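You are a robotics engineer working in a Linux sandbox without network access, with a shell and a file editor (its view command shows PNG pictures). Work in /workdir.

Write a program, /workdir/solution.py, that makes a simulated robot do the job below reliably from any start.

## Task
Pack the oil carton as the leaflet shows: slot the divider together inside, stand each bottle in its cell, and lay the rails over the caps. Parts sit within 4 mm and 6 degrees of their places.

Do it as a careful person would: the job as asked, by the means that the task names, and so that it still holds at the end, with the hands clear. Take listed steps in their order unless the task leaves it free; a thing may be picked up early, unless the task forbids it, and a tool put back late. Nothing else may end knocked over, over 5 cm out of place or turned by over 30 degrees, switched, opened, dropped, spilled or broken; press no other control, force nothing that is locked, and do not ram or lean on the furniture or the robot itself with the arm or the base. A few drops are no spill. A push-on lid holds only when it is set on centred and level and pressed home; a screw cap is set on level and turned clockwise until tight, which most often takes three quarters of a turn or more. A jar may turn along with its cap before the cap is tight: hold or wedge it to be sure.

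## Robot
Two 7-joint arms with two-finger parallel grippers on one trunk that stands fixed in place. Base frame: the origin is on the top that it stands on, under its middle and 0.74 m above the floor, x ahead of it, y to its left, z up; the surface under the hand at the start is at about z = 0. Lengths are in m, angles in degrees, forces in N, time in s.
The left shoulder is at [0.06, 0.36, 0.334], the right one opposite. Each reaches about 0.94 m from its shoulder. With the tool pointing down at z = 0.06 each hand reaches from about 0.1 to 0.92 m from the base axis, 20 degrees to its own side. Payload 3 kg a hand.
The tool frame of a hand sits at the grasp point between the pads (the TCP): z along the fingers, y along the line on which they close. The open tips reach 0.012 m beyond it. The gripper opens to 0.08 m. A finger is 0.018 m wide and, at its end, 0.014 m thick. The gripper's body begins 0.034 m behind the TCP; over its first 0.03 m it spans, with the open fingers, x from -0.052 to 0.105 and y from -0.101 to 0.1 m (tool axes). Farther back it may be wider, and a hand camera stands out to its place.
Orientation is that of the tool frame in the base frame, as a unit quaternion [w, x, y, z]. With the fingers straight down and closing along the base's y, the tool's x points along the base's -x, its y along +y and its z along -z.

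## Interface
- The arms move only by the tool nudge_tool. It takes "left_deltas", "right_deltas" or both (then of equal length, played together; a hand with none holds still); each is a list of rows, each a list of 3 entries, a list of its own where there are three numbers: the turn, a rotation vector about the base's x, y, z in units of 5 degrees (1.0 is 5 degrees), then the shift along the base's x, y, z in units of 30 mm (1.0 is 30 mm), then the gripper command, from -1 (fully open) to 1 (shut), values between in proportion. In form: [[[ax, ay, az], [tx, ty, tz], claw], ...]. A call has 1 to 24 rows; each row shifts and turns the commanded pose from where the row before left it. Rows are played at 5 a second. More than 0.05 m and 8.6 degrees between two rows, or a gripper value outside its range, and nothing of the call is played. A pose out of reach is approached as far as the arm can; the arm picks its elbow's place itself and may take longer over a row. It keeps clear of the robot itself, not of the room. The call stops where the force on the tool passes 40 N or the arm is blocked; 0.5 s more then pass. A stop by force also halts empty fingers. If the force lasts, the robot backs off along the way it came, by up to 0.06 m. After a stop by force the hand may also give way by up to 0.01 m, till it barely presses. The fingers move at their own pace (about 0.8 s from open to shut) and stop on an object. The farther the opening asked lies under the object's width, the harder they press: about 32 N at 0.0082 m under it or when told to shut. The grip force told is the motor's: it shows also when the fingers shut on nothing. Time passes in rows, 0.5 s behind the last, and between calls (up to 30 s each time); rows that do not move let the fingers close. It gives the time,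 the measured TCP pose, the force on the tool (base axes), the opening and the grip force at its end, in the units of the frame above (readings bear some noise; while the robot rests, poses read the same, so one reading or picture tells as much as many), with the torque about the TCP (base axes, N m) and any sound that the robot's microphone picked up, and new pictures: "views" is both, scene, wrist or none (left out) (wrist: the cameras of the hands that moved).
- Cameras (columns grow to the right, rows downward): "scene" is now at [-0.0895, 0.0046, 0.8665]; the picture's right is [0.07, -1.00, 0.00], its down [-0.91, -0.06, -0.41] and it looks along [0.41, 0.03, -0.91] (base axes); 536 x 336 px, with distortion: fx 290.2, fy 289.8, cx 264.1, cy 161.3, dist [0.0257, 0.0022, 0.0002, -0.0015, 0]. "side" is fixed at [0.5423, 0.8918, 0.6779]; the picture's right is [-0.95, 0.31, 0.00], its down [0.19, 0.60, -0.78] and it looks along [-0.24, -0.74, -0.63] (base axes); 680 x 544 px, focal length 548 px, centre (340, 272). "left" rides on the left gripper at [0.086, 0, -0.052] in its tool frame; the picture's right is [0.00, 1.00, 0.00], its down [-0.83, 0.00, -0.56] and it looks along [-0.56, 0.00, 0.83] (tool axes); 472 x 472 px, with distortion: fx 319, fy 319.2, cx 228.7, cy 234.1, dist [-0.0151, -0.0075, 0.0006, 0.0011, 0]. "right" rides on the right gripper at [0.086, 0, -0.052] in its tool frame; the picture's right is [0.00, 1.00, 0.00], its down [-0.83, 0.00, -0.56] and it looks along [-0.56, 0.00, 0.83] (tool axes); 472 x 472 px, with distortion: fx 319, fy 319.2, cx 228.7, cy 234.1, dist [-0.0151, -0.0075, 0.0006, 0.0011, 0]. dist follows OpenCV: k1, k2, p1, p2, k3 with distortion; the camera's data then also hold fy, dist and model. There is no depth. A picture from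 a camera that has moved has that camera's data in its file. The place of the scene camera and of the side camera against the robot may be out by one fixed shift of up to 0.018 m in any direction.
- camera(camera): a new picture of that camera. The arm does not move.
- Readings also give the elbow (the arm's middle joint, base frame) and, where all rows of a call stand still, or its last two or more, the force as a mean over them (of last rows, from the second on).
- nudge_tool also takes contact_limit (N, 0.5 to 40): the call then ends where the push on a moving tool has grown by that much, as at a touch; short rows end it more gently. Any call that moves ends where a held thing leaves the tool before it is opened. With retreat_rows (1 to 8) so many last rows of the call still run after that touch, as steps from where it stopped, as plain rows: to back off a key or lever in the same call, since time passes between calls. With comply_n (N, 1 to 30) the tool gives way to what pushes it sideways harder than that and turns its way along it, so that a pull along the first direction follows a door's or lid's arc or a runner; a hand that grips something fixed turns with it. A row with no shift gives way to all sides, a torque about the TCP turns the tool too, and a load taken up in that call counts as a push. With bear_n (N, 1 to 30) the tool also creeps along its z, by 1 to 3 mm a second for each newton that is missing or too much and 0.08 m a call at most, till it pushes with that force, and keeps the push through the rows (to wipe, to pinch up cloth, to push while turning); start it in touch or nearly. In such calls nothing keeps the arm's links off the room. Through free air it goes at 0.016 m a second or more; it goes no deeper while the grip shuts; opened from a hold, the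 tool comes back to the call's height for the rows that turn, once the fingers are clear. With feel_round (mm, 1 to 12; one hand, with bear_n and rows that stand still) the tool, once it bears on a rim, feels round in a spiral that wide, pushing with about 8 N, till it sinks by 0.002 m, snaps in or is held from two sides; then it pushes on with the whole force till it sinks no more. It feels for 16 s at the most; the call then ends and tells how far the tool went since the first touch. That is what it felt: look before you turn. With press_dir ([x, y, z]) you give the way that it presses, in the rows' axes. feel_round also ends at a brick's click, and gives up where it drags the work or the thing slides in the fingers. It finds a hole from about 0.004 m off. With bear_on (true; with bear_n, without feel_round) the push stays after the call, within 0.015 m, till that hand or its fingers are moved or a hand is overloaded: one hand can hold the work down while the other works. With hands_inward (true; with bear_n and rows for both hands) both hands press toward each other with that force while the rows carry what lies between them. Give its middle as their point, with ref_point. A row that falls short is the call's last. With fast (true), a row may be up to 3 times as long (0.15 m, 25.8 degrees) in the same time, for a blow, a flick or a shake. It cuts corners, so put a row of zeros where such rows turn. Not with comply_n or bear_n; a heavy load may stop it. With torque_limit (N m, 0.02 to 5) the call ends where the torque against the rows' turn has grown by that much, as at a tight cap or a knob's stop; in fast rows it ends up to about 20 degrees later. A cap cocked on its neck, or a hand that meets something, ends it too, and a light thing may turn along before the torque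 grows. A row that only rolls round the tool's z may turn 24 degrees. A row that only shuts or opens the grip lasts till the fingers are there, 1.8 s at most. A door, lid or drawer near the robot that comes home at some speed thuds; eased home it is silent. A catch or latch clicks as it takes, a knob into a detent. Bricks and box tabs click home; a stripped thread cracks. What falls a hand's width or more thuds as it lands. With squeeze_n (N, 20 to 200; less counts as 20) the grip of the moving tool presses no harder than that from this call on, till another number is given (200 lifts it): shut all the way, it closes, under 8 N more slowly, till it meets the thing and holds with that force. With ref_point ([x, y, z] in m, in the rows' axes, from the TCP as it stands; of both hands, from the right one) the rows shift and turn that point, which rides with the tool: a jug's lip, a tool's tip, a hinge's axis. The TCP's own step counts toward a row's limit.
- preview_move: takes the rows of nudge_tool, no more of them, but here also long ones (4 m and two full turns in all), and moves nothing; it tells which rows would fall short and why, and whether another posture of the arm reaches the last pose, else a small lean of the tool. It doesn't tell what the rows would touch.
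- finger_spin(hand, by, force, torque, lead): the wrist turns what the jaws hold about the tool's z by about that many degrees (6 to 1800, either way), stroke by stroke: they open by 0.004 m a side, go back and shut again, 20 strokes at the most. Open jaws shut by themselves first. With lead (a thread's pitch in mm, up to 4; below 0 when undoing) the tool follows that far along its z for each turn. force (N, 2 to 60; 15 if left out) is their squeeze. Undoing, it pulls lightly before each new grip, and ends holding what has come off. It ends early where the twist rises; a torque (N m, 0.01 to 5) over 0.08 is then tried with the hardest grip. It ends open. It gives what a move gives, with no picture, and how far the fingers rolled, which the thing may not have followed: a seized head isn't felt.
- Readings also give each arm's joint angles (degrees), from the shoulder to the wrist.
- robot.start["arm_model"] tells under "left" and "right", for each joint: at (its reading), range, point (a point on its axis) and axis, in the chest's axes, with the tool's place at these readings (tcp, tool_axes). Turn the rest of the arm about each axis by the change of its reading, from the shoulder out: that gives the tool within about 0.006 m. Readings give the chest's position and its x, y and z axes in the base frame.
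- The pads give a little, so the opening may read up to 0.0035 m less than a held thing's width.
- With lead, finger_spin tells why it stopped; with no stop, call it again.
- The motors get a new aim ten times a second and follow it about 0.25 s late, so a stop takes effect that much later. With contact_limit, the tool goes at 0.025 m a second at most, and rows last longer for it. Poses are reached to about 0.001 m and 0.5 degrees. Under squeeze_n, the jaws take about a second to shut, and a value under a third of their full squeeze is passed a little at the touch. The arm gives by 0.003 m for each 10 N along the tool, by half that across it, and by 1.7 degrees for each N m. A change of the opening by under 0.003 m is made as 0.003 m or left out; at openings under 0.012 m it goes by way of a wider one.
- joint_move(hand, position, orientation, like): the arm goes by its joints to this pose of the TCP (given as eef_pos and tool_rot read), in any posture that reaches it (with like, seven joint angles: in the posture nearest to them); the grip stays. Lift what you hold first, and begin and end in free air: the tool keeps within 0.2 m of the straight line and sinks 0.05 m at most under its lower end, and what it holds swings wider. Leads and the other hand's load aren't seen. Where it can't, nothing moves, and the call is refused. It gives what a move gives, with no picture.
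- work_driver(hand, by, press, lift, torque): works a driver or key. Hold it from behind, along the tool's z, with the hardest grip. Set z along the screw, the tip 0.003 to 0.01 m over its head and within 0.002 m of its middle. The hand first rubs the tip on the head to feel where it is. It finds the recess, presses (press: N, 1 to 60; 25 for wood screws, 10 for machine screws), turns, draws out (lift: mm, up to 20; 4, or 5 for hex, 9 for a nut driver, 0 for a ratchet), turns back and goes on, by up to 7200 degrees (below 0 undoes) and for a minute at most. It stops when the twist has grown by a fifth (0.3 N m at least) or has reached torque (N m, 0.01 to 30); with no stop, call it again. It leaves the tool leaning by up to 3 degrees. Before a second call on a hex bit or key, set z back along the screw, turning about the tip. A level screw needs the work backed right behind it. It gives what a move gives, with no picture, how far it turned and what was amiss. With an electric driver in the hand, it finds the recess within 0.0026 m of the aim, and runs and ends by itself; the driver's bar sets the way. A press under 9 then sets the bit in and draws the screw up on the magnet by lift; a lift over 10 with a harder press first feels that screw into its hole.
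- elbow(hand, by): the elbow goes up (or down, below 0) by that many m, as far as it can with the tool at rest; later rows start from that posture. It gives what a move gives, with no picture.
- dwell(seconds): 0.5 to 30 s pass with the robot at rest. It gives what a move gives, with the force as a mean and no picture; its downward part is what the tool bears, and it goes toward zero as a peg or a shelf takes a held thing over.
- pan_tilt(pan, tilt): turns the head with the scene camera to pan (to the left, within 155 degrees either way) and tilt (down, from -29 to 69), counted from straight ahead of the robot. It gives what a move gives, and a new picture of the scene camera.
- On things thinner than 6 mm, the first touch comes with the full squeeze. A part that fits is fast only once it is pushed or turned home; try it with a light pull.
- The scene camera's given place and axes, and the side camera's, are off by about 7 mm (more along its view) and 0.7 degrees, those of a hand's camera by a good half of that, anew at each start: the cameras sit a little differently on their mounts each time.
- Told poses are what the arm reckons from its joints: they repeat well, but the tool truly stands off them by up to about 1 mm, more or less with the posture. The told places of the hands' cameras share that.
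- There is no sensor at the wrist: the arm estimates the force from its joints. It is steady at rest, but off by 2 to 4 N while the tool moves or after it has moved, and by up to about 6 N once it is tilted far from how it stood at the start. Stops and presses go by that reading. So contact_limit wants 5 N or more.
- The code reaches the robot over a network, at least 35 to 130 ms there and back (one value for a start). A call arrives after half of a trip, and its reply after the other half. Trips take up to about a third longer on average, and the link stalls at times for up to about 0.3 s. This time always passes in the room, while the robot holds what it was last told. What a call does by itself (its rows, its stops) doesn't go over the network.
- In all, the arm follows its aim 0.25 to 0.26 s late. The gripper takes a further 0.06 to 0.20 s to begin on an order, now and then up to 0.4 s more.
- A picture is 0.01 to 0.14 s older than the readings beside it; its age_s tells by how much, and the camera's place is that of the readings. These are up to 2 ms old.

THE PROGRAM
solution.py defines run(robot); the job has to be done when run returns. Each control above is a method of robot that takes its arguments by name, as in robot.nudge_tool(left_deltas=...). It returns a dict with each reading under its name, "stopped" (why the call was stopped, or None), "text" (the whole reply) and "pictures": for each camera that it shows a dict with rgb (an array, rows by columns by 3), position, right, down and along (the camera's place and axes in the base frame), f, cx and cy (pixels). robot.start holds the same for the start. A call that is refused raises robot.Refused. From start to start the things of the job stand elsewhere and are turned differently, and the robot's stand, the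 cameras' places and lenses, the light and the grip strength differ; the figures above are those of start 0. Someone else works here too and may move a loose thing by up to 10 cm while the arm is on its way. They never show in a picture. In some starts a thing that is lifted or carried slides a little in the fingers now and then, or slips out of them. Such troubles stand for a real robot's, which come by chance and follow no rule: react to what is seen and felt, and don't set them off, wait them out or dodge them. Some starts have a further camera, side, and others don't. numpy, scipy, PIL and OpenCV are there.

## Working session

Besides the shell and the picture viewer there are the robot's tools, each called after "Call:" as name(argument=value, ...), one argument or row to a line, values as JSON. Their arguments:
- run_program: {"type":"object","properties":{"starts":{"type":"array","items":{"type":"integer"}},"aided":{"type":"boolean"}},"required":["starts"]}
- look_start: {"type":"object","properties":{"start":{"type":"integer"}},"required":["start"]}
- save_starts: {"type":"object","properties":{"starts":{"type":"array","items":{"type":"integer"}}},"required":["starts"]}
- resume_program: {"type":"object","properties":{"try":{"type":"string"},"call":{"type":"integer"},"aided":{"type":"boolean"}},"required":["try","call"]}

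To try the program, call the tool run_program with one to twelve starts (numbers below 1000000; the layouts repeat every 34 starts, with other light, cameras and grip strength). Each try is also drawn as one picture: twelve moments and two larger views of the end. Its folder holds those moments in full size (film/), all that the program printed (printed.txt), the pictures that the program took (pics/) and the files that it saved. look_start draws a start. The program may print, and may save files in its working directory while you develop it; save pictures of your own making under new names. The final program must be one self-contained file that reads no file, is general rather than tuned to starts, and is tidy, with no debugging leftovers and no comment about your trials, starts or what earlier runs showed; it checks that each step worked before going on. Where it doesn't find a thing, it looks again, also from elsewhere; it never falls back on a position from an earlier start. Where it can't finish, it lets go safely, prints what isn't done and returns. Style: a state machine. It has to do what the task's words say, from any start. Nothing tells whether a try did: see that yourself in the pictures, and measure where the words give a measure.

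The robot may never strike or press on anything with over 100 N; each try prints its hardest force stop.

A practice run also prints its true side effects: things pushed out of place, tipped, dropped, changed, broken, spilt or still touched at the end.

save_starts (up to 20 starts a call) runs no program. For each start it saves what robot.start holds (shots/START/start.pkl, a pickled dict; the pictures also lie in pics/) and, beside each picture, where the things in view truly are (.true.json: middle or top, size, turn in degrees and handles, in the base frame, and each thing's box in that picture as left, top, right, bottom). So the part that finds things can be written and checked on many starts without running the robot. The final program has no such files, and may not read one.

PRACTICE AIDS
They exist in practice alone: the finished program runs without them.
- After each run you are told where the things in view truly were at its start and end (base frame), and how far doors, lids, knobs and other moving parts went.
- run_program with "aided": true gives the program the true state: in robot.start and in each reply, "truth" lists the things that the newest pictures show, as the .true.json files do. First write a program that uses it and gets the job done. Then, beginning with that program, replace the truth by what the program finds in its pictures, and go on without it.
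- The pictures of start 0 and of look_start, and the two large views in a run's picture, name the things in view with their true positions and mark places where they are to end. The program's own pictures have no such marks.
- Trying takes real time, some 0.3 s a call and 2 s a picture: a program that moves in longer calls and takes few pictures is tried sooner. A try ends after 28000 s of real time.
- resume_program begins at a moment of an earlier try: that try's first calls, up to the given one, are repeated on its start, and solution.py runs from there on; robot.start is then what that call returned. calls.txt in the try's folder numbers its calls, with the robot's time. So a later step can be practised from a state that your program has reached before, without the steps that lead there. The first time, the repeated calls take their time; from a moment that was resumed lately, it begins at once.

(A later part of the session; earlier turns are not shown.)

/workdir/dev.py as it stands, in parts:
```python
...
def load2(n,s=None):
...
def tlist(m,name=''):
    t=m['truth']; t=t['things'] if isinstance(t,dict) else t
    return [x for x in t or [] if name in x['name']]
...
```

Call:
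run_program(
  starts=[238,258,259,260,262,263,264,265,267,269,270,271],
)

```text
start 238: the program ran to its end; ended at 564 s after 463 calls; force stops 0; side effects: none; picture: runs/022_start238/film.png
truly, at the start (base frame, m): oil carton middle [0.316, 0.0, 0.038], turned -84.0 degrees; short strip middle [0.37, 0.179, 0.039], turned -168.0 degrees; short strip middle [0.363, 0.213, 0.039], turned -168.0 degrees; short strip middle [0.356, 0.247, 0.039], turned -168.0 degrees; long strip middle [0.349, 0.281, 0.039], turned -168.0 degrees; long strip middle [0.341, 0.316, 0.039], turned -168.0 degrees; blue oil bottle middle [0.157, 0.08, 0.048], turned 99.0 degrees; green oil bottle middle [0.348, -0.199, 0.048], turned -86.0 degrees; green oil bottle middle [0.448, -0.122, 0.048], turned -63.0 degrees; blue oil bottle middle [0.471, -0.4, 0.048], turned -91.0 degrees; orange oil bottle middle [0.083, -0.012, 0.048], turned 93.0 degrees; orange oil bottle middle [0.371, -0.464, 0.048], turned 173.0 degrees; orange oil bottle middle [0.334, -0.271, 0.048], turned -41.0 degrees; orange oil bottle middle [0.522, -0.202, 0.048], turned -155.0 degrees; blue oil bottle middle [0.466, -0.02, 0.048], turned 20.0 degrees; green oil bottle middle [0.168, -0.215, 0.048], turned 112.0 degrees
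truly, at the end (base frame, m): oil carton middle [0.315, 0.002, 0.038], turned -84.0 degrees; short strip middle [0.32, -0.047, 0.037], turned -174.0 degrees; short strip middle [0.315, 0.002, 0.037], turned -174.0 degrees; short strip middle [0.31, 0.051, 0.037], turned -174.0 degrees; long strip middle [0.34, 0.004, 0.037], turned 96.0 degrees; long strip middle [0.291, -0.001, 0.037], turned 96.0 degrees; blue oil bottle middle [0.259, 0.07, 0.054], turned 120.0 degrees; green oil bottle middle [0.268, -0.027, 0.054], turned -65.0 degrees; green oil bottle middle [0.367, -0.018, 0.054], turned -56.0 degrees; blue oil bottle middle [0.273, -0.076, 0.054], turned -55.0 degrees; orange oil bottle middle [0.308, 0.075, 0.054], turned 24.0 degrees; orange oil bottle middle [0.317, -0.023, 0.054], turned -121.0 degrees; orange oil bottle middle [0.313, 0.026, 0.054], turned -35.0 degrees; orange oil bottle middle [0.323, -0.071, 0.054], turned -104.0 degrees; blue oil bottle middle [0.355, 0.08, 0.054], turned -154.0 degrees; green oil bottle middle [0.264, 0.02, 0.054], turned 72.0 degrees
The carton is packed.

start 258: the program ran to its end; ended at 664 s after 505 calls; force stops 0; side effects: none; picture: runs/022_start258/film.png
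truly, at the start (base frame, m): oil carton middle [0.264, 0.155, 0.038], turned -95.0 degrees; short strip middle [0.265, 0.325, 0.039], turned 178.0 degrees; short strip middle [0.266, 0.36, 0.039], turned 178.0 degrees; short strip middle [0.267, 0.395, 0.039], turned 178.0 degrees; long strip middle [0.269, 0.43, 0.039], turned 178.0 degrees; long strip middle [0.27, 0.465, 0.039], turned 178.0 degrees; blue oil bottle middle [0.23, -0.007, 0.048], turned 165.0 degrees; green oil bottle middle [0.13, -0.043, 0.048], turned -149.0 degrees; green oil bottle middle [0.367, -0.269, 0.048], turned 132.0 degrees; blue oil bottle middle [0.122, -0.128, 0.048], turned 4.0 degrees; orange oil bottle middle [0.378, -0.073, 0.048], turned -78.0 degrees; orange oil bottle middle [0.335, -0.141, 0.048], turned -166.0 degrees; orange oil bottle middle [0.399, 0.066, 0.048], turned -97.0 degrees; orange oil bottle middle [0.044, -0.134, 0.048], turned 22.0 degrees; blue oil bottle middle [0.302, -0.075, 0.048], turned 88.0 degrees; green oil bottle middle [0.137, 0.198, 0.048], turned 18.0 degrees
truly, at the end (base frame, m): oil carton middle [0.262, 0.157, 0.038], turned -95.0 degrees; short strip middle [0.267, 0.206, 0.037], turned 175.0 degrees; short strip middle [0.263, 0.157, 0.037], turned 175.0 degrees; short strip middle [0.258, 0.108, 0.037], turned 175.0 degrees; long strip middle [0.238, 0.159, 0.037], turned 85.0 degrees; long strip middle [0.287, 0.154, 0.037], turned 85.0 degrees; blue oil bottle middle [0.318, 0.226, 0.054], turned -35.0 degrees; green oil bottle middle [0.313, 0.177, 0.054], turned -109.0 degrees; green oil bottle middle [0.21, 0.136, 0.054], turned 142.0 degrees; blue oil bottle middle [0.22, 0.234, 0.054], turned -46.0 degrees; orange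 oil bottle middle [0.261, 0.131, 0.054], turned -68.0 degrees; orange oil bottle middle [0.264, 0.182, 0.054], turned -171.0 degrees; orange oil bottle middle [0.255, 0.083, 0.054], turned -131.0 degrees; orange oil bottle middle [0.268, 0.23, 0.054], turned 17.0 degrees; blue oil bottle middle [0.207, 0.088, 0.054], turned 98.0 degrees; green oil bottle middle [0.215, 0.186, 0.054], turned 88.0 degrees
The carton is packed.

start 259: the program ran to its end; ended at 576 s after 462 calls; force stops 0; side effects: none; picture: runs/022_start259/film.png
truly, at the start (base frame, m): oil carton middle [0.301, 0.013, 0.038], turned -87.0 degrees; short strip middle [0.377, 0.175, 0.039], turned -169.0 degrees; short strip middle [0.37, 0.209, 0.039], turned -169.0 degrees; short strip middle [0.363, 0.243, 0.039], turned -169.0 degrees; long strip middle [0.357, 0.278, 0.039], turned -169.0 degrees; long strip middle [0.35, 0.312, 0.039], turned -169.0 degrees; blue oil bottle middle [0.129, -0.015, 0.048], turned -160.0 degrees; green oil bottle middle [0.165, -0.091, 0.048], turned 44.0 degrees; green oil bottle middle [0.215, -0.174, 0.048], turned -1.0 degrees; blue oil bottle middle [0.417, -0.416, 0.048], turned -87.0 degrees; orange oil bottle middle [0.299, -0.29, 0.048], turned -139.0 degrees; orange oil bottle middle [0.43, -0.264, 0.048], turned 135.0 degrees; orange oil bottle middle [0.538, -0.311, 0.048], turned -53.0 degrees; orange oil bottle middle [0.373, -0.182, 0.048], turned -34.0 degrees; blue oil bottle middle [0.127, -0.256, 0.048], turned -165.0 degrees; green oil bottle middle [0.472, -0.09, 0.048], turned -107.0 degrees
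truly, at the end (base frame, m): oil carton middle [0.301, 0.015, 0.038], turned -87.0 degrees; short strip middle [0.302, -0.034, 0.037], turned -177.0 degrees; short strip middle [0.298, 0.064, 0.037], turned -178.0 degrees; short strip middle [0.301, 0.015, 0.037], turned -177.0 degrees; long strip middle [0.325, 0.016, 0.037], turned 93.0 degrees; long strip middle [0.276, 0.014, 0.037], turned 93.0 degrees; blue oil bottle middle [0.346, 0.091, 0.054], turned 113.0 degrees; green oil bottle middle [0.348, 0.04, 0.054], turned 62.0 degrees; green oil bottle middle [0.25, 0.038, 0.054], turned 1.0 degrees; blue oil bottle middle [0.254, -0.061, 0.054], turned -39.0 degrees; orange oil bottle middle [0.297, 0.089, 0.054], turned 164.0 degrees; orange oil bottle middle [0.299, 0.04, 0.054], turned 153.0 degrees; orange oil bottle middle [0.305, -0.059, 0.054], turned 10.0 degrees; orange oil bottle middle [0.301, -0.009, 0.054], turned -31.0 degrees; blue oil bottle middle [0.248, 0.086, 0.054], turned 123.0 degrees; green oil bottle middle [0.349, -0.007, 0.054], turned -90.0 degrees
The carton is packed.

start 260: the program ran to its end; ended at 810 s after 442 calls; force stops 0; side effects: none; picture: runs/022_start260/film.png
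truly, at the start (base frame, m): oil carton middle [0.325, 0.014, 0.038], turned -84.0 degrees; short strip middle [0.332, 0.174, 0.039], turned -170.0 degrees; short strip middle [0.326, 0.209, 0.039], turned -170.0 degrees; short strip middle [0.32, 0.243, 0.039], turned -170.0 degrees; long strip middle [0.314, 0.278, 0.039], turned -170.0 degrees; long strip middle [0.309, 0.312, 0.039], turned -170.0 degrees; blue oil bottle middle [0.151, 0.004, 0.048], turned 10.0 degrees; green oil bottle middle [0.532, -0.346, 0.048], turned -29.0 degrees; green oil bottle middle [0.46, 0.07, 0.048], turned -100.0 degrees; blue oil bottle middle [0.209, -0.161, 0.048], turned -127.0 degrees; orange oil bottle middle [0.376, -0.481, 0.048], turned 148.0 degrees; orange oil bottle middle [0.359, -0.141, 0.048], turned -96.0 degrees; orange oil bottle middle [0.268, -0.263, 0.048], turned -138.0 degrees; orange oil bottle middle [0.615, -0.135, 0.048], turned 28.0 degrees; blue oil bottle middle [0.475, -0.131, 0.048], turned 172.0 degrees; green oil bottle middle [0.16, -0.076, 0.048], turned -126.0 degrees
truly, at the end (base frame, m): oil carton middle [0.323, 0.016, 0.038], turned -84.0 degrees; short strip middle [0.324, 0.016, 0.037], turned -174.0 degrees; short strip middle [0.329, -0.033, 0.037], turned -174.0 degrees; short strip middle [0.318, 0.064, 0.037], turned -174.0 degrees; long strip middle [0.348, 0.019, 0.037], turned 96.0 degrees; long strip middle [0.299, 0.013, 0.037], turned 96.0 degrees; blue oil bottle middle [0.266, 0.083, 0.054], turned 32.0 degrees; green oil bottle middle [0.278, -0.014, 0.054], turned 7.0 degrees; green oil bottle middle [0.375, -0.004, 0.054], turned -94.0 degrees; blue oil bottle middle [0.364, 0.095, 0.054], turned -121.0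 degrees; orange oil bottle middle [0.376, -0.481, 0.048], turned 148.0 degrees; orange oil bottle middle [0.449, -0.224, 0.048], turned -96.0 degrees; orange oil bottle middle [0.4, -0.3, 0.048], turned -153.0 degrees; orange oil bottle middle [0.615, -0.135, 0.048], turned 28.0 degrees; blue oil bottle middle [0.284, -0.063, 0.054], turned 179.0 degrees; green oil bottle middle [0.203, -0.026, 0.02], turned 138.0 degrees
Not packed: green, orange, orange, orange, orange, rail, rail, rail

start 262: the program ran to its end; ended at 735 s after 516 calls; force stops 0; side effects: none; picture: runs/022_start262/film.png
truly, at the start (base frame, m): oil carton middle [0.323, -0.049, 0.038], turned -93.0 degrees; short strip middle [0.312, 0.141, 0.039], turned -153.0 degrees; short strip middle [0.296, 0.172, 0.039], turned -153.0 degrees; short strip middle [0.28, 0.204, 0.039], turned -153.0 degrees; long strip middle [0.264, 0.235, 0.039], turned -153.0 degrees; long strip middle [0.249, 0.266, 0.039], turned -153.0 degrees; blue oil bottle middle [0.321, -0.203, 0.048], turned -27.0 degrees; green oil bottle middle [0.463, 0.06, 0.048], turned -146.0 degrees; green oil bottle middle [0.423, -0.338, 0.048], turned 175.0 degrees; blue oil bottle middle [0.188, 0.054, 0.048], turned 6.0 degrees; orange oil bottle middle [0.411, -0.213, 0.048], turned -47.0 degrees; orange oil bottle middle [0.25, -0.281, 0.048], turned 36.0 degrees; orange oil bottle middle [0.521, -0.395, 0.048], turned -100.0 degrees; orange oil bottle middle [0.069, -0.23, 0.048], turned 101.0 degrees; blue oil bottle middle [0.445, -0.144, 0.048], turned 8.0 degrees; green oil bottle middle [0.557, -0.31, 0.048], turned -152.0 degrees
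truly, at the end (base frame, m): oil carton middle [0.32, -0.051, 0.038], turned -92.0 degrees; short strip middle [0.321, -0.051, 0.037], turned 178.0 degrees; short strip middle [0.318, -0.1, 0.037], turned 178.0 degrees; short strip middle [0.323, -0.002, 0.037], turned 177.0 degrees; long strip middle [0.345, -0.052, 0.037], turned -92.0 degrees; long strip middle [0.296, -0.05, 0.037], turned -93.0 degrees; blue oil bottle middle [0.372, 0.02, 0.054], turned 60.0 degrees; green oil bottle middle [0.371, -0.028, 0.054], turned -148.0 degrees; green oil bottle middle [0.27, -0.074, 0.054], turned -142.0 degrees; blue oil bottle middle [0.275, 0.025, 0.054], turned -102.0 degrees; orange oil bottle middle [0.322, -0.028, 0.054], turned -180.0 degrees; orange oil bottle middle [0.319, -0.076, 0.054], turned 109.0 degrees; orange oil bottle middle [0.318, -0.125, 0.054], turned -27.0 degrees; orange oil bottle middle [0.323, 0.024, 0.054], turned 114.0 degrees; blue oil bottle middle [0.366, -0.125, 0.054], turned 96.0 degrees; green oil bottle middle [0.369, -0.077, 0.054], turned -124.0 degrees
The carton is packed.

start 263: the program ran to its end; ended at 636 s after 478 calls; force stops 0; side effects: none; picture: runs/022_start263/film.png
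truly, at the start (base frame, m): oil carton middle [0.314, 0.07, 0.038], turned -90.0 degrees; short strip middle [0.315, 0.213, 0.039], turned -180.0 degrees; short strip middle [0.315, 0.248, 0.039], turned -180.0 degrees; short strip middle [0.315, 0.283, 0.039], turned -180.0 degrees; long strip middle [0.315, 0.318, 0.039], turned -180.0 degrees; long strip middle [0.315, 0.353, 0.039], turned -180.0 degrees; blue oil bottle middle [0.15, -0.275, 0.048], turned 66.0 degrees; green oil bottle middle [0.19, 0.178, 0.048], turned -13.0 degrees; green oil bottle middle [0.433, 0.172, 0.048], turned 7.0 degrees; blue oil bottle middle [0.198, 0.077, 0.048], turned 2.0 degrees; orange oil bottle middle [0.211, -0.106, 0.048], turned 44.0 degrees; orange oil bottle middle [0.465, -0.362, 0.048], turned 175.0 degrees; orange oil bottle middle [0.352, -0.367, 0.048], turned -38.0 degrees; orange oil bottle middle [0.294, -0.181, 0.048], turned 57.0 degrees; blue oil bottle middle [0.586, -0.193, 0.048], turned -84.0 degrees; green oil bottle middle [0.464, 0.004, 0.048], turned 116.0 degrees
truly, at the end (base frame, m): oil carton middle [0.311, 0.069, 0.038], turned -90.0 degrees; short strip middle [0.311, 0.118, 0.037], turned 180.0 degrees; short strip middle [0.312, 0.069, 0.037], turned -180.0 degrees; short strip middle [0.311, 0.019, 0.037], turned 180.0 degrees; long strip middle [0.336, 0.069, 0.037], turned -90.0 degrees; long strip middle [0.287, 0.069, 0.037], turned 90.0 degrees; blue oil bottle middle [0.261, 0.143, 0.054], turned -24.0 degrees; green oil bottle middle [0.262, 0.093, 0.054], turned -13.0 degrees; green oil bottle middle [0.359, 0.094, 0.054], turned 7.0 degrees; blue oil bottle middle [0.36, 0.143, 0.054], turned -73.0 degrees; orange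 oil bottle middle [0.311, 0.045, 0.054], turned 58.0 degrees; orange oil bottle middle [0.311, -0.004, 0.054], turned -80.0 degrees; orange oil bottle middle [0.312, 0.143, 0.054], turned -83.0 degrees; orange oil bottle middle [0.311, 0.094, 0.054], turned 42.0 degrees; blue oil bottle middle [0.261, -0.005, 0.054], turned -54.0 degrees; green oil bottle middle [0.261, 0.046, 0.054], turned 146.0 degrees
The carton is packed.

start 264: the program ran to its end; ended at 612 s after 470 calls; force stops 0; side effects: none; picture: runs/022_start264/film.png
truly, at the start (base frame, m): oil carton middle [0.299, 0.069, 0.038], turned -95.0 degrees; short strip middle [0.318, 0.223, 0.039], turned 179.0 degrees; short strip middle [0.319, 0.258, 0.039], turned 179.0 degrees; short strip middle [0.32, 0.293, 0.039], turned 179.0 degrees; long strip middle [0.321, 0.328, 0.039], turned 179.0 degrees; long strip middle [0.321, 0.363, 0.039], turned 179.0 degrees; blue oil bottle middle [0.153, 0.157, 0.048], turned 9.0 degrees; green oil bottle middle [0.282, -0.226, 0.048], turned -76.0 degrees; green oil bottle middle [0.444, 0.065, 0.048], turned -130.0 degrees; blue oil bottle middle [0.163, -0.118, 0.048], turned -179.0 degrees; orange oil bottle middle [0.109, -0.199, 0.048], turned 49.0 degrees; orange oil bottle middle [0.132, -0.018, 0.048], turned -130.0 degrees; orange oil bottle middle [0.565, -0.254, 0.048], turned -13.0 degrees; orange oil bottle middle [0.239, -0.112, 0.048], turned 20.0 degrees; blue oil bottle middle [0.332, -0.085, 0.048], turned 83.0 degrees; green oil bottle middle [0.48, -0.258, 0.048], turned -2.0 degrees
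truly, at the end (base frame, m): oil carton middle [0.298, 0.069, 0.038], turned -95.0 degrees; short strip middle [0.298, 0.068, 0.037], turned 175.0 degrees; short strip middle [0.294, 0.02, 0.037], turned 175.0 degrees; short strip middle [0.303, 0.118, 0.037], turned 175.0 degrees; long strip middle [0.323, 0.067, 0.037], turned 85.0 degrees; long strip middle [0.274, 0.071, 0.037], turned -95.0 degrees; blue oil bottle middle [0.254, 0.147, 0.054], turned 5.0 degrees; green oil bottle middle [0.252, 0.097, 0.054], turned -96.0 degrees; green oil bottle middle [0.349, 0.089, 0.054], turned -120.0 degrees; blue oil bottle middle [0.352, 0.138, 0.054], turned -154.0 degrees; orange oil bottle middle [0.305, 0.143, 0.054], turned 75.0 degrees; orange oil bottle middle [0.302, 0.093, 0.054], turned -135.0 degrees; orange oil bottle middle [0.292, -0.005, 0.054], turned 43.0 degrees; orange oil bottle middle [0.296, 0.045, 0.054], turned 30.0 degrees; blue oil bottle middle [0.244, -0.002, 0.054], turned 78.0 degrees; green oil bottle middle [0.247, 0.048, 0.054], turned 38.0 degrees
The carton is packed.

start 265: the program ran to its end; ended at 618 s after 480 calls; force stops 0; side effects: none; picture: runs/022_start265/film.png
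truly, at the start (base frame, m): oil carton middle [0.234, 0.134, 0.038], turned -73.0 degrees; short strip middle [0.291, 0.335, 0.039], turned 178.0 degrees; short strip middle [0.292, 0.37, 0.039], turned 178.0 degrees; short strip middle [0.294, 0.405, 0.039], turned 178.0 degrees; long strip middle [0.295, 0.44, 0.039], turned 178.0 degrees; long strip middle [0.296, 0.475, 0.039], turned 178.0 degrees; blue oil bottle middle [0.076, -0.11, 0.048], turned -2.0 degrees; green oil bottle middle [0.207, -0.07, 0.048], turned 136.0 degrees; green oil bottle middle [0.032, 0.108, 0.048], turned 98.0 degrees; blue oil bottle middle [0.491, -0.13, 0.048], turned 180.0 degrees; orange oil bottle middle [0.485, -0.219, 0.048], turned -52.0 degrees; orange oil bottle middle [0.188, -0.268, 0.048], turned -48.0 degrees; orange oil bottle middle [0.287, -0.271, 0.048], turned -135.0 degrees; orange oil bottle middle [0.366, -0.143, 0.048], turned -100.0 degrees; blue oil bottle middle [0.41, 0.267, 0.048], turned -68.0 degrees; green oil bottle middle [0.319, -0.039, 0.048], turned -167.0 degrees
truly, at the end (base frame, m): oil carton middle [0.232, 0.134, 0.038], turned -74.0 degrees; short strip middle [0.232, 0.134, 0.037], turned -163.0 degrees; short strip middle [0.246, 0.087, 0.037], turned -163.0 degrees; short strip middle [0.218, 0.181, 0.037], turned -164.0 degrees; long strip middle [0.209, 0.127, 0.037], turned 106.0 degrees; long strip middle [0.256, 0.141, 0.037], turned 106.0 degrees; blue oil bottle middle [0.163, 0.19, 0.054], turned -75.0 degrees; green oil bottle middle [0.27, 0.172, 0.054], turned 108.0 degrees; green oil bottle middle [0.179, 0.144, 0.054], turned 99.0 degrees; blue oil bottle middle [0.256, 0.219, 0.054], turned -73.0 degrees;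 orange oil bottle middle [0.252, 0.064, 0.054], turned -5.0 degrees; orange oil bottle middle [0.21, 0.205, 0.054], turned -77.0 degrees; orange oil bottle middle [0.226, 0.158, 0.054], turned -133.0 degrees; orange oil bottle middle [0.239, 0.11, 0.054], turned -83.0 degrees; blue oil bottle middle [0.204, 0.049, 0.054], turned -51.0 degrees; green oil bottle middle [0.191, 0.097, 0.054], turned -165.0 degrees
The carton is packed.

start 267: the program ran to its end; ended at 664 s after 521 calls; force stops 0; side effects: none; picture: runs/022_start267/film.png
truly, at the start (base frame, m): oil carton middle [0.264, 0.17, 0.038], turned -90.0 degrees; short strip middle [0.282, 0.327, 0.039], turned -164.0 degrees; short strip middle [0.273, 0.36, 0.039], turned -164.0 degrees; short strip middle [0.263, 0.394, 0.039], turned -164.0 degrees; long strip middle [0.253, 0.428, 0.039], turned -164.0 degrees; long strip middle [0.243, 0.461, 0.039], turned -164.0 degrees; blue oil bottle middle [0.232, -0.025, 0.048], turned 33.0 degrees; green oil bottle middle [0.012, 0.103, 0.048], turned -76.0 degrees; green oil bottle middle [0.147, -0.033, 0.048], turned -165.0 degrees; blue oil bottle middle [0.409, 0.048, 0.048], turned 78.0 degrees; orange oil bottle middle [0.084, -0.185, 0.048], turned 47.0 degrees; orange oil bottle middle [0.403, -0.036, 0.048], turned 171.0 degrees; orange oil bottle middle [0.553, -0.17, 0.048], turned -137.0 degrees; orange oil bottle middle [0.474, -0.152, 0.048], turned 55.0 degrees; blue oil bottle middle [0.288, -0.111, 0.048], turned 164.0 degrees; green oil bottle middle [0.397, 0.171, 0.048], turned 26.0 degrees
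truly, at the end (base frame, m): oil carton middle [0.263, 0.172, 0.038], turned -90.0 degrees; short strip middle [0.263, 0.172, 0.037], turned -180.0 degrees; short strip middle [0.263, 0.123, 0.037], turned -180.0 degrees; short strip middle [0.263, 0.221, 0.037], turned -180.0 degrees; long strip middle [0.238, 0.172, 0.037], turned 90.0 degrees; long strip middle [0.287, 0.172, 0.037], turned 90.0 degrees; blue oil bottle middle [0.312, 0.245, 0.054], turned -43.0 degrees; green oil bottle middle [0.213, 0.196, 0.054], turned -91.0 degrees; green oil bottle middle [0.312, 0.196, 0.054], turned -120.0 degrees; blue oil bottle middle [0.312, 0.097, 0.054], turned 153.0 degrees; orange oil bottle middle [0.263, 0.246, 0.054], turned -44.0 degrees; orange oil bottle middle [0.262, 0.147, 0.054], turned 171.0 degrees; orange oil bottle middle [0.264, 0.097, 0.054], turned -46.0 degrees; orange oil bottle middle [0.262, 0.196, 0.054], turned 70.0 degrees; blue oil bottle middle [0.214, 0.098, 0.054], turned 179.0 degrees; green oil bottle middle [0.312, 0.148, 0.054], turned 25.0 degrees
The carton is packed.

start 269: the program ran to its end; ended at 648 s after 493 calls; force stops 0; side effects: none; picture: runs/022_start269/film.png
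truly, at the start (base frame, m): oil carton middle [0.314, 0.02, 0.038], turned -90.0 degrees; short strip middle [0.291, 0.177, 0.039], turned -167.0 degrees; short strip middle [0.283, 0.211, 0.039], turned -167.0 degrees; short strip middle [0.275, 0.245, 0.039], turned -167.0 degrees; long strip middle [0.268, 0.279, 0.039], turned -167.0 degrees; long strip middle [0.26, 0.313, 0.039], turned -167.0 degrees; blue oil bottle middle [0.169, -0.002, 0.048], turned 122.0 degrees; green oil bottle middle [0.299, -0.131, 0.048], turned 46.0 degrees; green oil bottle middle [0.143, -0.138, 0.048], turned -121.0 degrees; blue oil bottle middle [0.479, -0.186, 0.048], turned 150.0 degrees; orange oil bottle middle [0.494, -0.456, 0.048], turned -85.0 degrees; orange oil bottle middle [0.462, -0.086, 0.048], turned -168.0 degrees; orange oil bottle middle [0.585, -0.256, 0.048], turned -121.0 degrees; orange oil bottle middle [0.255, -0.202, 0.048], turned -80.0 degrees; blue oil bottle middle [0.434, 0.03, 0.048], turned 51.0 degrees; green oil bottle middle [0.129, -0.258, 0.048], turned 167.0 degrees
truly, at the end (base frame, m): oil carton middle [0.313, 0.021, 0.038], turned -90.0 degrees; short strip middle [0.313, 0.021, 0.037], turned 180.0 degrees; short strip middle [0.313, -0.028, 0.037], turned 180.0 degrees; short strip middle [0.313, 0.069, 0.037], turned 179.0 degrees; long strip middle [0.338, 0.02, 0.037], turned 90.0 degrees; long strip middle [0.288, 0.021, 0.037], turned 89.0 degrees; blue oil bottle middle [0.265, 0.094, 0.054], turned 137.0 degrees; green oil bottle middle [0.361, -0.004, 0.054], turned -44.0 degrees; green oil bottle middle [0.264, -0.004, 0.054], turned 14.0 degrees; blue oil bottle middle [0.362, -0.054, 0.054], turned -121.0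 degrees; orange oil bottle middle [0.312, -0.003, 0.054], turned -55.0 degrees; orange oil bottle middle [0.311, -0.053, 0.054], turned -124.0 degrees; orange oil bottle middle [0.312, 0.046, 0.054], turned -107.0 degrees; orange oil bottle middle [0.313, 0.094, 0.054], turned -52.0 degrees; blue oil bottle middle [0.363, 0.094, 0.054], turned -129.0 degrees; green oil bottle middle [0.264, 0.047, 0.054], turned 76.0 degrees
The carton is packed.

start 270: the program ran to its end; ended at 581 s after 447 calls; force stops 0; side effects: none; picture: runs/022_start270/film.png
truly, at the start (base frame, m): oil carton middle [0.245, 0.054, 0.038], turned -1.0 degrees; short strip middle [0.344, 0.183, 0.039], turned -178.0 degrees; short strip middle [0.342, 0.218, 0.039], turned -178.0 degrees; short strip middle [0.341, 0.253, 0.039], turned -178.0 degrees; long strip middle [0.339, 0.288, 0.039], turned -178.0 degrees; long strip middle [0.338, 0.323, 0.039], turned -178.0 degrees; blue oil bottle middle [0.057, -0.084, 0.048], turned 59.0 degrees; green oil bottle middle [0.405, -0.174, 0.048], turned 165.0 degrees; green oil bottle middle [0.447, -0.098, 0.048], turned -78.0 degrees; blue oil bottle middle [0.26, -0.151, 0.048], turned 152.0 degrees; orange oil bottle middle [0.358, -0.259, 0.048], turned -7.0 degrees; orange oil bottle middle [0.454, 0.014, 0.048], turned 163.0 degrees; orange oil bottle middle [0.484, -0.213, 0.048], turned -90.0 degrees; orange oil bottle middle [0.208, -0.065, 0.048], turned 177.0 degrees; blue oil bottle middle [0.152, -0.277, 0.048], turned 28.0 degrees; green oil bottle middle [0.459, 0.112, 0.048], turned 13.0 degrees
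truly, at the end (base frame, m): oil carton middle [0.244, 0.057, 0.038], turned -1.0 degrees; short strip middle [0.244, 0.056, 0.037], turned 90.0 degrees; short strip middle [0.195, 0.057, 0.037], turned 90.0 degrees; short strip middle [0.293, 0.055, 0.037], turned 89.0 degrees; long strip middle [0.244, 0.032, 0.037], turned 179.0 degrees; long strip middle [0.245, 0.081, 0.037], turned 179.0 degrees; blue oil bottle middle [0.316, 0.006, 0.054], turned 88.0 degrees; green oil bottle middle [0.22, 0.106, 0.054], turned -121.0 degrees; green oil bottle middle [0.218, 0.008, 0.054], turned -19.0 degrees; blue oil bottle middle [0.172, 0.108, 0.054], turned 136.0 degrees; orange oil bottle middle [0.317, 0.056, 0.054], turned -8.0 degrees; orange oil bottle middle [0.22, 0.056, 0.054], turned 177.0 degrees; orange oil bottle middle [0.17, 0.058, 0.054], turned -76.0 degrees; orange oil bottle middle [0.269, 0.056, 0.054], turned 161.0 degrees; blue oil bottle middle [0.318, 0.104, 0.054], turned -3.0 degrees; green oil bottle middle [0.269, 0.105, 0.054], turned -34.0 degrees
The carton is packed.

start 271: the program ran to its end; ended at 640 s after 485 calls; force stops 0; side effects: none; picture: runs/022_start271/film.png
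truly, at the start (base frame, m): oil carton middle [0.227, -0.041, 0.038], turned -180.0 degrees; short strip middle [0.337, 0.194, 0.039], turned -180.0 degrees; short strip middle [0.337, 0.229, 0.039], turned -180.0 degrees; short strip middle [0.337, 0.264, 0.039], turned -180.0 degrees; long strip middle [0.337, 0.299, 0.039], turned -180.0 degrees; long strip middle [0.337, 0.334, 0.039], turned -180.0 degrees; blue oil bottle middle [0.229, 0.146, 0.048], turned -176.0 degrees; green oil bottle middle [0.255, -0.187, 0.048], turned 124.0 degrees; green oil bottle middle [0.041, -0.091, 0.048], turned 95.0 degrees; blue oil bottle middle [0.329, 0.119, 0.048], turned 76.0 degrees; orange oil bottle middle [0.259, -0.275, 0.048], turned -149.0 degrees; orange oil bottle middle [0.387, -0.1, 0.048], turned 48.0 degrees; orange oil bottle middle [0.56, -0.23, 0.048], turned 16.0 degrees; orange oil bottle middle [0.48, -0.176, 0.048], turned 76.0 degrees; blue oil bottle middle [0.221, -0.401, 0.048], turned 136.0 degrees; green oil bottle middle [0.38, -0.247, 0.048], turned -84.0 degrees
truly, at the end (base frame, m): oil carton middle [0.227, -0.04, 0.038], turned -180.0 degrees; short strip middle [0.277, -0.04, 0.037], turned 90.0 degrees; short strip middle [0.178, -0.039, 0.037], turned 91.0 degrees; short strip middle [0.227, -0.039, 0.037], turned 91.0 degrees; long strip middle [0.227, -0.064, 0.037], turned -180.0 degrees; long strip middle [0.227, -0.015, 0.037], turned -180.0 degrees; blue oil bottle middle [0.3, -0.087, 0.054], turned 170.0 degrees; green oil bottle middle [0.251, -0.088, 0.054], turned 140.0 degrees; green oil bottle middle [0.251, 0.009, 0.054], turned 20.0 degrees; blue oil bottle middle [0.153, 0.008, 0.054], turned 32.0 degrees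; orange oil bottle middle [0.301, -0.039, 0.054], turned 151.0 degrees; orange oil bottle middle [0.202, -0.041, 0.054], turned 63.0 degrees; orange oil bottle middle [0.251, -0.04, 0.054], turned 31.0 degrees; orange oil bottle middle [0.153, -0.041, 0.054], turned 92.0 degrees; blue oil bottle middle [0.3, 0.01, 0.054], turned 152.0 degrees; green oil bottle middle [0.203, -0.09, 0.054], turned -23.0 degrees
The carton is packed.
```

```bash
cd /workdir && export OMP_NUM_THREADS=1; python ev.py 22 | cut -c1-170 | head -70; grep -n "LOST" -B8 -A22 runs/022_start260/out.txt | cut -c1-180 | head -60
```

```text
238 v9:survey:bbbbgggglloooorrrsss v96:aside:orange

258 v9:survey:bbbbgggglloooorrrsss v85:held:orange[0.89, -0.51, 1.64, -0.46] v85:stop(orange touch) v96:aside:orange v120:aside:rail

259 v9:survey:bbbbgggglloooorrrsss v54:aside:blue v87:held:orange[0.5, 0.0, 0.0, 0.0]

260 v9:survey:bbbbgggglloooorrrsss v25:held:short[0.99, 0.27, -2.08, -0.47] v26:held:short[0.97, 0.23, -2.04, -0.47] v77:stop(green nudge_tool {'stopped': 'stopped in row

262 v9:survey:bbbbgggglloooorrrsss v13:held:long[0.92, -0.14, -3.73, 0.09] v14:held:long[0.93, -0.12, -3.75, 0.09] v83:held:orange[0.57, 0.0, 0.0, 0.0] v87:stop(orange nu

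263 v9:survey:bbbbgggglloooorrrsss v56:aside:blue v84:stop(green touch) v89:held:orange[0.45, 0.0, 0.0, 0.0] v118:held:rail[0.79, -0.37, 0.06, 1.59]

264 v9:survey:bbbbgggglloooorrrsss v87:held:orange[0.52, 0.0, 0.0, 0.0]

265 v9:survey:bbbbgggglloooorrrsss v37:stop(short touch) v85:held:orange[0.55, 0.0, 0.0, 0.0] v98:aside:orange

267 v9:survey:bbbbgggglloooorrrsss v88:held:orange[0.6, 0.0, 0.0, 0.0] v99:aside:orange v125:aside:rail v129:held:rail[0.96, -8.19, -14.76, 16.13] v130:held:rail[0.95, -9

269 v9:survey:bbbbgggglloooorrrsss v76:aside:green v117:sight:rail[-2.99, -1.79, 0.0] v117:SURVEY

270 v9:survey:bbbbgggglloooorrrsss

271 v9:survey:bbbbgggglloooorrrsss v25:stop(short touch) v120:aside:rail v130:stop(rail touch) v131:held:rail[1.0, -0.0, -1.76, -0.22]

167-#269 v74 -- CHOOSE
168-#269 v74 plan green left 3.3 hold 0 [159.72 -76.31] [ 58.  -2.  17. 141.  10.  49.  38.] slot
169-#269 v74 route right 2 [ 38.4   7.3  12.6 128.7   6.6  51.3  40.2] [-39.28 -39.03 -10.91 141.18  -7.02  77.44 -26.24]
170-#271 v74 route left 2 [-38.5 -39.1 -11.6 141.1  -7.4  77.5 -26. ] [ 57.79  -2.45  17.3  140.73  10.3   49.19  37.74]
171-#275 v75 sight green 0.98 [0.01 0.13 0.  ] [0. 0. 0.]
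172-#277 v76 sight green 1.0 [-0.42 -0.06  0.  ] [0. 0. 0.]
173-#280 v76 grip [0.05 0.28 0.72] 0.0215
174-#282 v77 NOTE nudge_tool {'stopped': 'stopped in row 6 (left hand): the held thing left the tool; the commanded pose is now the measured one', 'stopped in row 6 (left hand)': '
175:#282 v77 -- LOST
176:#282 v77 LOST green [158.7 -76.1 192.4] 0.0
177-#286 v79 -- SURVEY
178-#286 v79 route left 2 [ 57.7  -4.1  17.3 139.9  10.6  52.   37.6] [-39.5  -38.97 -10.66 141.17  -6.85  77.4  -26.35]
179-#301 v85 find_carton [ 0.32  0.02 96.41] 0.91
180-#301 v85 -- LOCATE
181-#301 v85 fallen green [200. -28.  48.] 0.6 4 0.71
182-#301 v85 fallen green [676. 780. 180.] 0.42 0 None
183-#301 v85 fallen orange [308. 528. 144.] 0.52 2 0.23
184-#301 v85 fallen orange [392. 480. 336.] 0.52 2 0.23
185-#301 v85 fallen orange [400. 376.   0.] 0.51 3 0.29
186-#301 v85 fallen orange [300. 376. 180.] 0.5 3 0.26
187-#301 v85 fallen orange [ 400. -392.  168.] 0.49 3 0.15
188-#301 v85 fallen orange [ 308. -364.  168.] 0.48 3 0.3
189-#301 v85 fallen orange [732.  84. 180.] 0.44 1 0.18
190-#301 v85 fallen orange [ 356. -128.  276.] 0.44 3 0.25
191-#301 v85 fallen orange [ 376. -488.   84.] 0.43 2 0.12
192-#301 v85 fallen orange [ 268. -272.   96.] 0.41 4 0.15
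193-#301 v85 survey [323.64  15.86  96.41] [320.82 242.23   9.5 ] [0.51 0.13 0.22] 0.756 goooorrr
194-#301 v85 -- CHOOSE
195-#301 v85 plan orange right 3.4 hold 0 [ 359.83 -140.  ] [ 28. -13.   8. 152.   4.  51.   3.] [ 0.45 -0.22]
196-#305 v86 sight orange 1.0 [-0.06 -0.77  0.  ] [0. 0. 0.]
197-#307 v87 sight orange 1.0 [-0.33  0.05  0.  ] [0. 0. 0.]
198-#310 v87 grip [ 0.2  -0.23 -0.17] 0.0213
```

View /workdir/v/a.png

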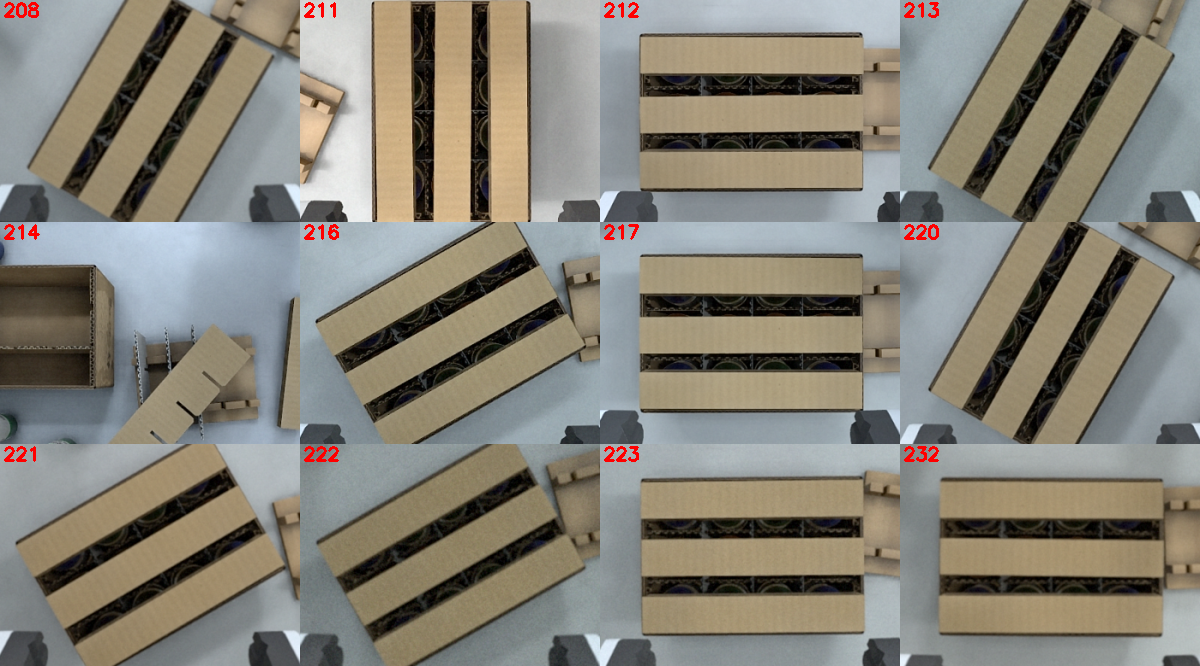

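```bash
cd /workdir && for r in 012 013 014 017 018 019 020 022; do for d in runs/${r}_start*; do [ -f $d/out.txt ] && awk -v d=${d#runs/} '/ LOST [a-z]/{printf "%s %s %s|", d,$1,substr($0,index($0,"LOST")+5,40); print last} /NOTE.*left the tool/{last=$4" "$8} ' $d/out.txt; done; done | cut -c1-100; ls runs | cut -d_ -f1 | uniq -c | tail -12 | tr '\n' ' '; cat sim4.py
```

```text
012_start113 #359 green [373.9 125.8 168.1] 0.0|nudge_tool row
012_start115 #242 green [320.8   5.9 205.1] 0.0|nudge_tool row
012_start115 #442 rail [ 164.7 -155.8  162.5] 0.0113|nudge_tool row
012_start117 #271 green [329.6 -51.7 167.2] 0.0|nudge_tool row
012_start117 #432 orange [ 424.3 -224.9  173.4] 0.0|nudge_tool row
012_start118 #143 blue [431.9  87.3 166.7] 0.0|nudge_tool row
013_start123 #266 green [164.4 -90.9 166.5] 0.0|nudge_tool row
013_start125 #183 blue [422.5  54.9 205.9] 0.0|joint_move hand):
013_start125 #210 blue [442.5  48.6 172.9] 0.0|nudge_tool row
013_start128 #376 orange [ 110.  -198.2  167.4] 0.0|nudge_tool row
013_start128 #423 orange [303.2 145.5 180.2] 0.0|nudge_tool row
013_start131 #148 blue [409.5  46.6 166.9] 0.0|nudge_tool row
013_start132 #235 green [ 417.3 -346.9  185. ] 0.0|nudge_tool row
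014_start136 #165 blue [ 441.9 -223.   171.6] 0.0|nudge_tool row
014_start136 #393 orange [ 333.9 -270.9  162. ] 0.0|nudge_tool row
014_start138 #237 green [ 298.5 -152.8  205.5] 0.0|nudge_tool row
014_start159 #274 green [ 537.3 -378.1  197.8] 0.0|nudge_tool row
014_start162 #319 orange [ 565.1 -254.2  193. ] 0.0|nudge_tool row
014_start164 #152 green [ 188.  -267.7  156.4] 0.0|nudge_tool row
014_start164 #505 rail [436.5 333.7  92.5] 0.0183|nudge_tool row
014_start166 #355 orange [ 224.9 -337.5  141.8] 0.0|nudge_tool row
014_start166 #490 rail [369.5 -71.3 187.5] 0.0|joint_move hand):
018_start159 #194 orange [ 433.4 -125.9  205.2] 0.0|nudge_tool row
019_start171 #148 blue [360.7  17.5 172.8] 0.0|nudge_tool row
019_start173 #306 green [275.5 -99.2 156.6] 0.0|nudge_tool row
019_start173 #377 orange [ 81.1 -60.2 172.1] 0.0|nudge_tool row
019_start175 #372 orange [ 278.2 -322.5  167.2] 0.0|nudge_tool row
019_start181 #266 green [ 445.5 -248.5  156.3] 0.0|nudge_tool row
019_start198 #171 short [349.5 584.2 464.3] 0.0|joint_move hand):
020_start214 #59 long [367.9 195.8 172.4] 0.0|joint_move hand):
020_start216 #261 green [ 418.6 -107.7  156.9] 0.0|nudge_tool row
020_start216 #332 green [123.7 132.5 160.6] 0.0|nudge_tool row
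020_start216 #399 orange [ 528.2 -123.3  160.5] 0.0|nudge_tool row
020_start220 #204 blue [ 125.4 -252.1  192.2] 0.0|nudge_tool row
020_start222 #328 orange [ 455.8 -100.5  205.3] 0.0|nudge_tool row
020_start232 #372 orange [ 542.3 -592.1  160.8] 0.0|nudge_tool row
022_start260 #282 green [158.7 -76.1 192.4] 0.0|nudge_tool row
022_start262 #323 orange [ 410.8 -211.8  206.2] 0.0|nudge_tool row
      2 011      12 012      12 013      12 014       1 015       1 016       1 017       1 018      12 019      12 020      12 021      12 022 # offline: a bottle topples near where it stood; is there a plan?  python sim4.py LAYOUT...
from sim3 import *
rng=np.random.default_rng(int(sys.argv[1]))
for L in map(int,sys.argv[1:]):
    K=layout(L); out=[]
    class R: start=st(L)
    arms=[Arm(R,h) for h in HANDS]
    for a in arms: a.joints=a.parked
    for trial in range(3):
        sc=Scene(); sc.leaflet=K['leaflet']; sc.carton=K['carton']; sc.rack=K['rack']; sc.wall=K['wall']; sc.racked=[]
        sc.loose=[Part(k,f) for k,f in K['loose'] if k not in STRIP_LENGTH]
        n=5+rng.integers(12)
        for s in sc.slots[:n]:
            s.filled=True
            if s.kind in COLOURS: sc.loose.remove(next(p for p in sc.loose if p.kind==s.kind))
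        slot=sc.slots[n]; g=next(p for p in sc.loose if p.kind==slot.kind); blocks=FIXED_BLOCKS[1:]+sc.blocks(g)+[standing(spot_pose(sc.carton),CARTON)]
        for _ in range(200):
            a=rng.uniform(0,360); spot=np.r_[g.frame[:2,3]+rng.uniform(0.03,0.1)*np.array([np.cos(np.radians(a)),np.sin(np.radians(a))]),a+rng.normal()*30]
            f=spot_pose(spot,BOTTLE_RADIUS)@pose((-BOTTLE_HEIGHT/2,0,0),turn([0,90,0]))
            if all(b.distance(part_hull(g.kind,f)).min()>0 for b in blocks): break
        g.frame=f; pl=Planner(arms,sc); t=time.time(); seq=[]
        for _ in range(4):
            m=pl.plan(slot,[g])
            if m is None: seq.append('NONE%s'%spot); break
            tilt=round(np.degrees(np.arccos(-handling(m.part.kind).holds[m.pick.hold].frame[2,2]))*np.sign(-handling(m.part.kind).holds[m.pick.hold].frame[0,2]))
            seq.append('%s%s%.0f/%d%s'%('*' if m.part is g else m.part.kind[0],m.arm.name[0].upper(),m.cost,tilt,'!' if m.slot else ''))
            if m.part is g and (m.slot or is_upright(m.goal)): break
            if m.slot: break
            m.part.frame=m.goal; m.part.set_aside=True
        out.append(' '.join(seq)+' (%.0fs)'%(time.time()-t))
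    print(L,' | '.join(out),flush=True)
```

```bash
cd /workdir && ls runs | grep -E "^01[5-8]"; sed -n 168,178p runs/019_start198/calls.txt | cut -c1-140; head -c 1200 probe.py; cat p.py ed.py; python - <<'E'
from dev import *
V,D=load2(21,41); m=D['views'][-1]; print(len(D['log']),tlist(m,'strip'),D['keep']['scene'][-1]['carton'])
for s in (34,52):
  V,D=load2(21,s); m=D['views'][-1]; print(s,len(D['log']),[(t['name'],t['centre'],t['yaw'],t['tilt']) for t in tlist(m,'strip')],D['keep']['scene'][-1]['carton'])
E
```

```text
015_start166
016_start166
017_start166
018_start159
168 245.5 s joint_move
169 247.3 s joint_move
170 248.6 s joint_move
171 249.6 s joint_move
172 250.6 s camera
173 251.3 s nudge_tool
174 253.1 s nudge_tool
175 253.2 s camera
176 255.1 s joint_move
177 257.4 s joint_move
178 257.5 s camera

def dev_run(robot):
    out = open('out.txt', 'w'); DEV['out'] = out
    job = Job(robot); DEV['job'] = job; job.wake()
    L, R = job.arms
    def pv(arm, goal, n=20, full=False):
        shift, twist = goal[:3, 3] - arm.tool[:3, 3], turn_vector(goal[:3, :3] @ arm.tool[:3, :3].T)
        r = robot.preview_move(**{arm.name + '_deltas': [[(twist / n / 5).tolist(), (shift / n / 0.03).tolist(), -1]] * n})
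        print(arm.name, arm.tool[:3, 3], '->', goal[:3, 3], {k: v for k, v in r.items() if k != 'text'} if full else '', r['text'][:420], file=out, flush=True)
    def jm(arm, place, yaw, tilt=0):
        q, ok = arm.chain.solve(tool_pose(place, yaw, tilt)[None]); r = arm.swing(q[0])
        print('JM', arm.name, place, yaw, tilt, q[0].round(), ok, r, 'room', job.space(arm).room(q, hand_points(0.08)), file=out, flush=True); return r
    job.scene.leaflet = np.array([0.52, 0.0])
    job.go(R, job.parked(R))
    for yaw in (0, 90, 180):
        jm(L, (0.3, 0, 0.25), yaw)
        pv(L, shifted(L.tool, (-0.3, 0, 0)), full=yaw == 0)
        jm(L, (0.3, -0.15, 0.25), yaw)
        pv(L, shifted(L.tool, (-0.3, 0, 0)))
        pv(L, shifted(L.tool, (0, -0.3, 0)))
        for place in ((0.35,from ed import *
rep('a_base.py','''TOP_SLOTS = {"long": (-CELL_PITCH, 0.0, CELL_PITCH), "short": ()}
''','''SLOTS = {"long": [(x * CELL_PITCH, STRIP_HEIGHT) for x in (-1, 0, 1)], "short": [(x * CELL_PITCH, 0) for x in (-0.5, 0.5)]}
''')
rep('c_find.py','''np.abs(x[:, None] - TOP_SLOTS[kind]).min(1, initial=1)''','''np.abs(x[:, None] - [at for at, z in SLOTS[kind] if z]).min(1, initial=1)''')
rep('e_plan.py','''    def bounds(self):''','''    def depths(self, camera, rays):
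        """How far the rays, given in the camera's axes, go until they meet the box; 2 m where they miss it."""
        local = inverse(self.frame) @ camera
        ends = [(side * np.array(self.size) / 2 - local[:3, 3]) / (rays @ local[:3, :3].T + 1e-9) for side in (-1, 1)]
        near, far = np.minimum(*ends).max(-1), np.maximum(*ends).min(-1)
        return np.where((0 < near) & (near < far), near, 2)

    def bounds(self):''')
rep('f_scene.py','''    def free_frames(self, part):''','''    def sights(self, without=None):
        """The known things as boxes of their true size, for telling what they hide in a picture."""
        frame, (length, width, height) = spot_pose(self.carton), CARTON
        blocks = [FIXED_BLOCKS[0], standing(spot_pose(self.rack), RACK * (1, 1, 0.2))]
        for side in (-1, 1):
            blocks += [standing(frame, (0.009, width, height), (side * (length - 0.009) / 2, 0, 0)),
                       standing(frame, (length, CARTON_WALL, height), (0, side * (width - CARTON_WALL) / 2, 0))]
        parts = self.loose + [Part(slot.kind, self.frame_of(slot)) for slot in self.slots if slot.filled]
        return blocks + [block for part in parts if part is not without for block in part_blocks(part.kind, part.frame)]

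    def free_frames(self, part):''')
import os
def path(f): return next(p for p in ('/workdir/src/'+f,'/workdir/'+f) if os.path.exists(p))
def rep(f,a,b,n=1):
    f=path(f); s=open(f).read()
    assert s.count(a)>=1 and (n==0 or s.count(a)==n),(f,s.count(a),a[:60])
    open(f,'w').write(s.replace(a,b))
def between(f,a,b,new):
    f=path(f); s=open(f).read(); i=s.index(a); j=s.index(b,i+1) if b else len(s)
    open(f,'w').write(s[:i]+new+s[j:])
71 [{'name': 'short strip', 'centre': [0.31, 0.182, 0.039], 'size': [0.144, 0.003, 0.062], 'yaw': 158.0, 'tilt': 0, 'foot_top_z': [0.008, 0.07]}, {'name': 'short strip', 'centre': [0.323, 0.215, 0.039], 'size': [0.144, 0.003, 0.062], 'yaw': 158.0, 'tilt': 0, 'foot_top_z': [0.008, 0.07]}, {'name': 'short strip', 'centre': [0.336, 0.247, 0.039], 'size': [0.144, 0.003, 0.062], 'yaw': 158.0, 'tilt': 0, 'foot_top_z': [0.008, 0.07]}, {'name': 'long strip', 'centre': [0.341, 0.119, 0.005], 'size': [0.205, 0.003, 0.062], 'yaw': -178.0, 'tilt': 96, 'foot_top_z': [0.0, 0.01]}, {'name': 'long strip', 'centre': [0.341, -0.015, 0.037], 'size': [0.205, 0.003, 0.062], 'yaw': -178.0, 'tilt': 0, 'foot_top_z': [0.006, 0.068]}] [0.34 0.01 1.58]
34 134 [('short strip', [0.32, -0.047, 0.037], -174.0, 0), ('short strip', [0.314, 0.002, 0.037], -174.0, 0), ('short strip', [0.359, 0.198, 0.026], -169.0, 90), ('long strip', [0.339, 0.004, 0.037], 96.0, 0), ('long strip', [0.29, -0.001, 0.037], 96.0, 0)] [ 0.32  0.   95.75]
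52 137 [('short strip', [0.314, 0.071, 0.037], 180.0, 0), ('short strip', [0.314, 0.022, 0.037], 180.0, 0), ('short strip', [0.333, 0.207, 0.023], 179.0, 117), ('long strip', [0.289, 0.072, 0.037], 90.0, 0), ('long strip', [0.338, 0.071, 0.037], 90.0, 0)] [ 0.31  0.07 89.78]
```

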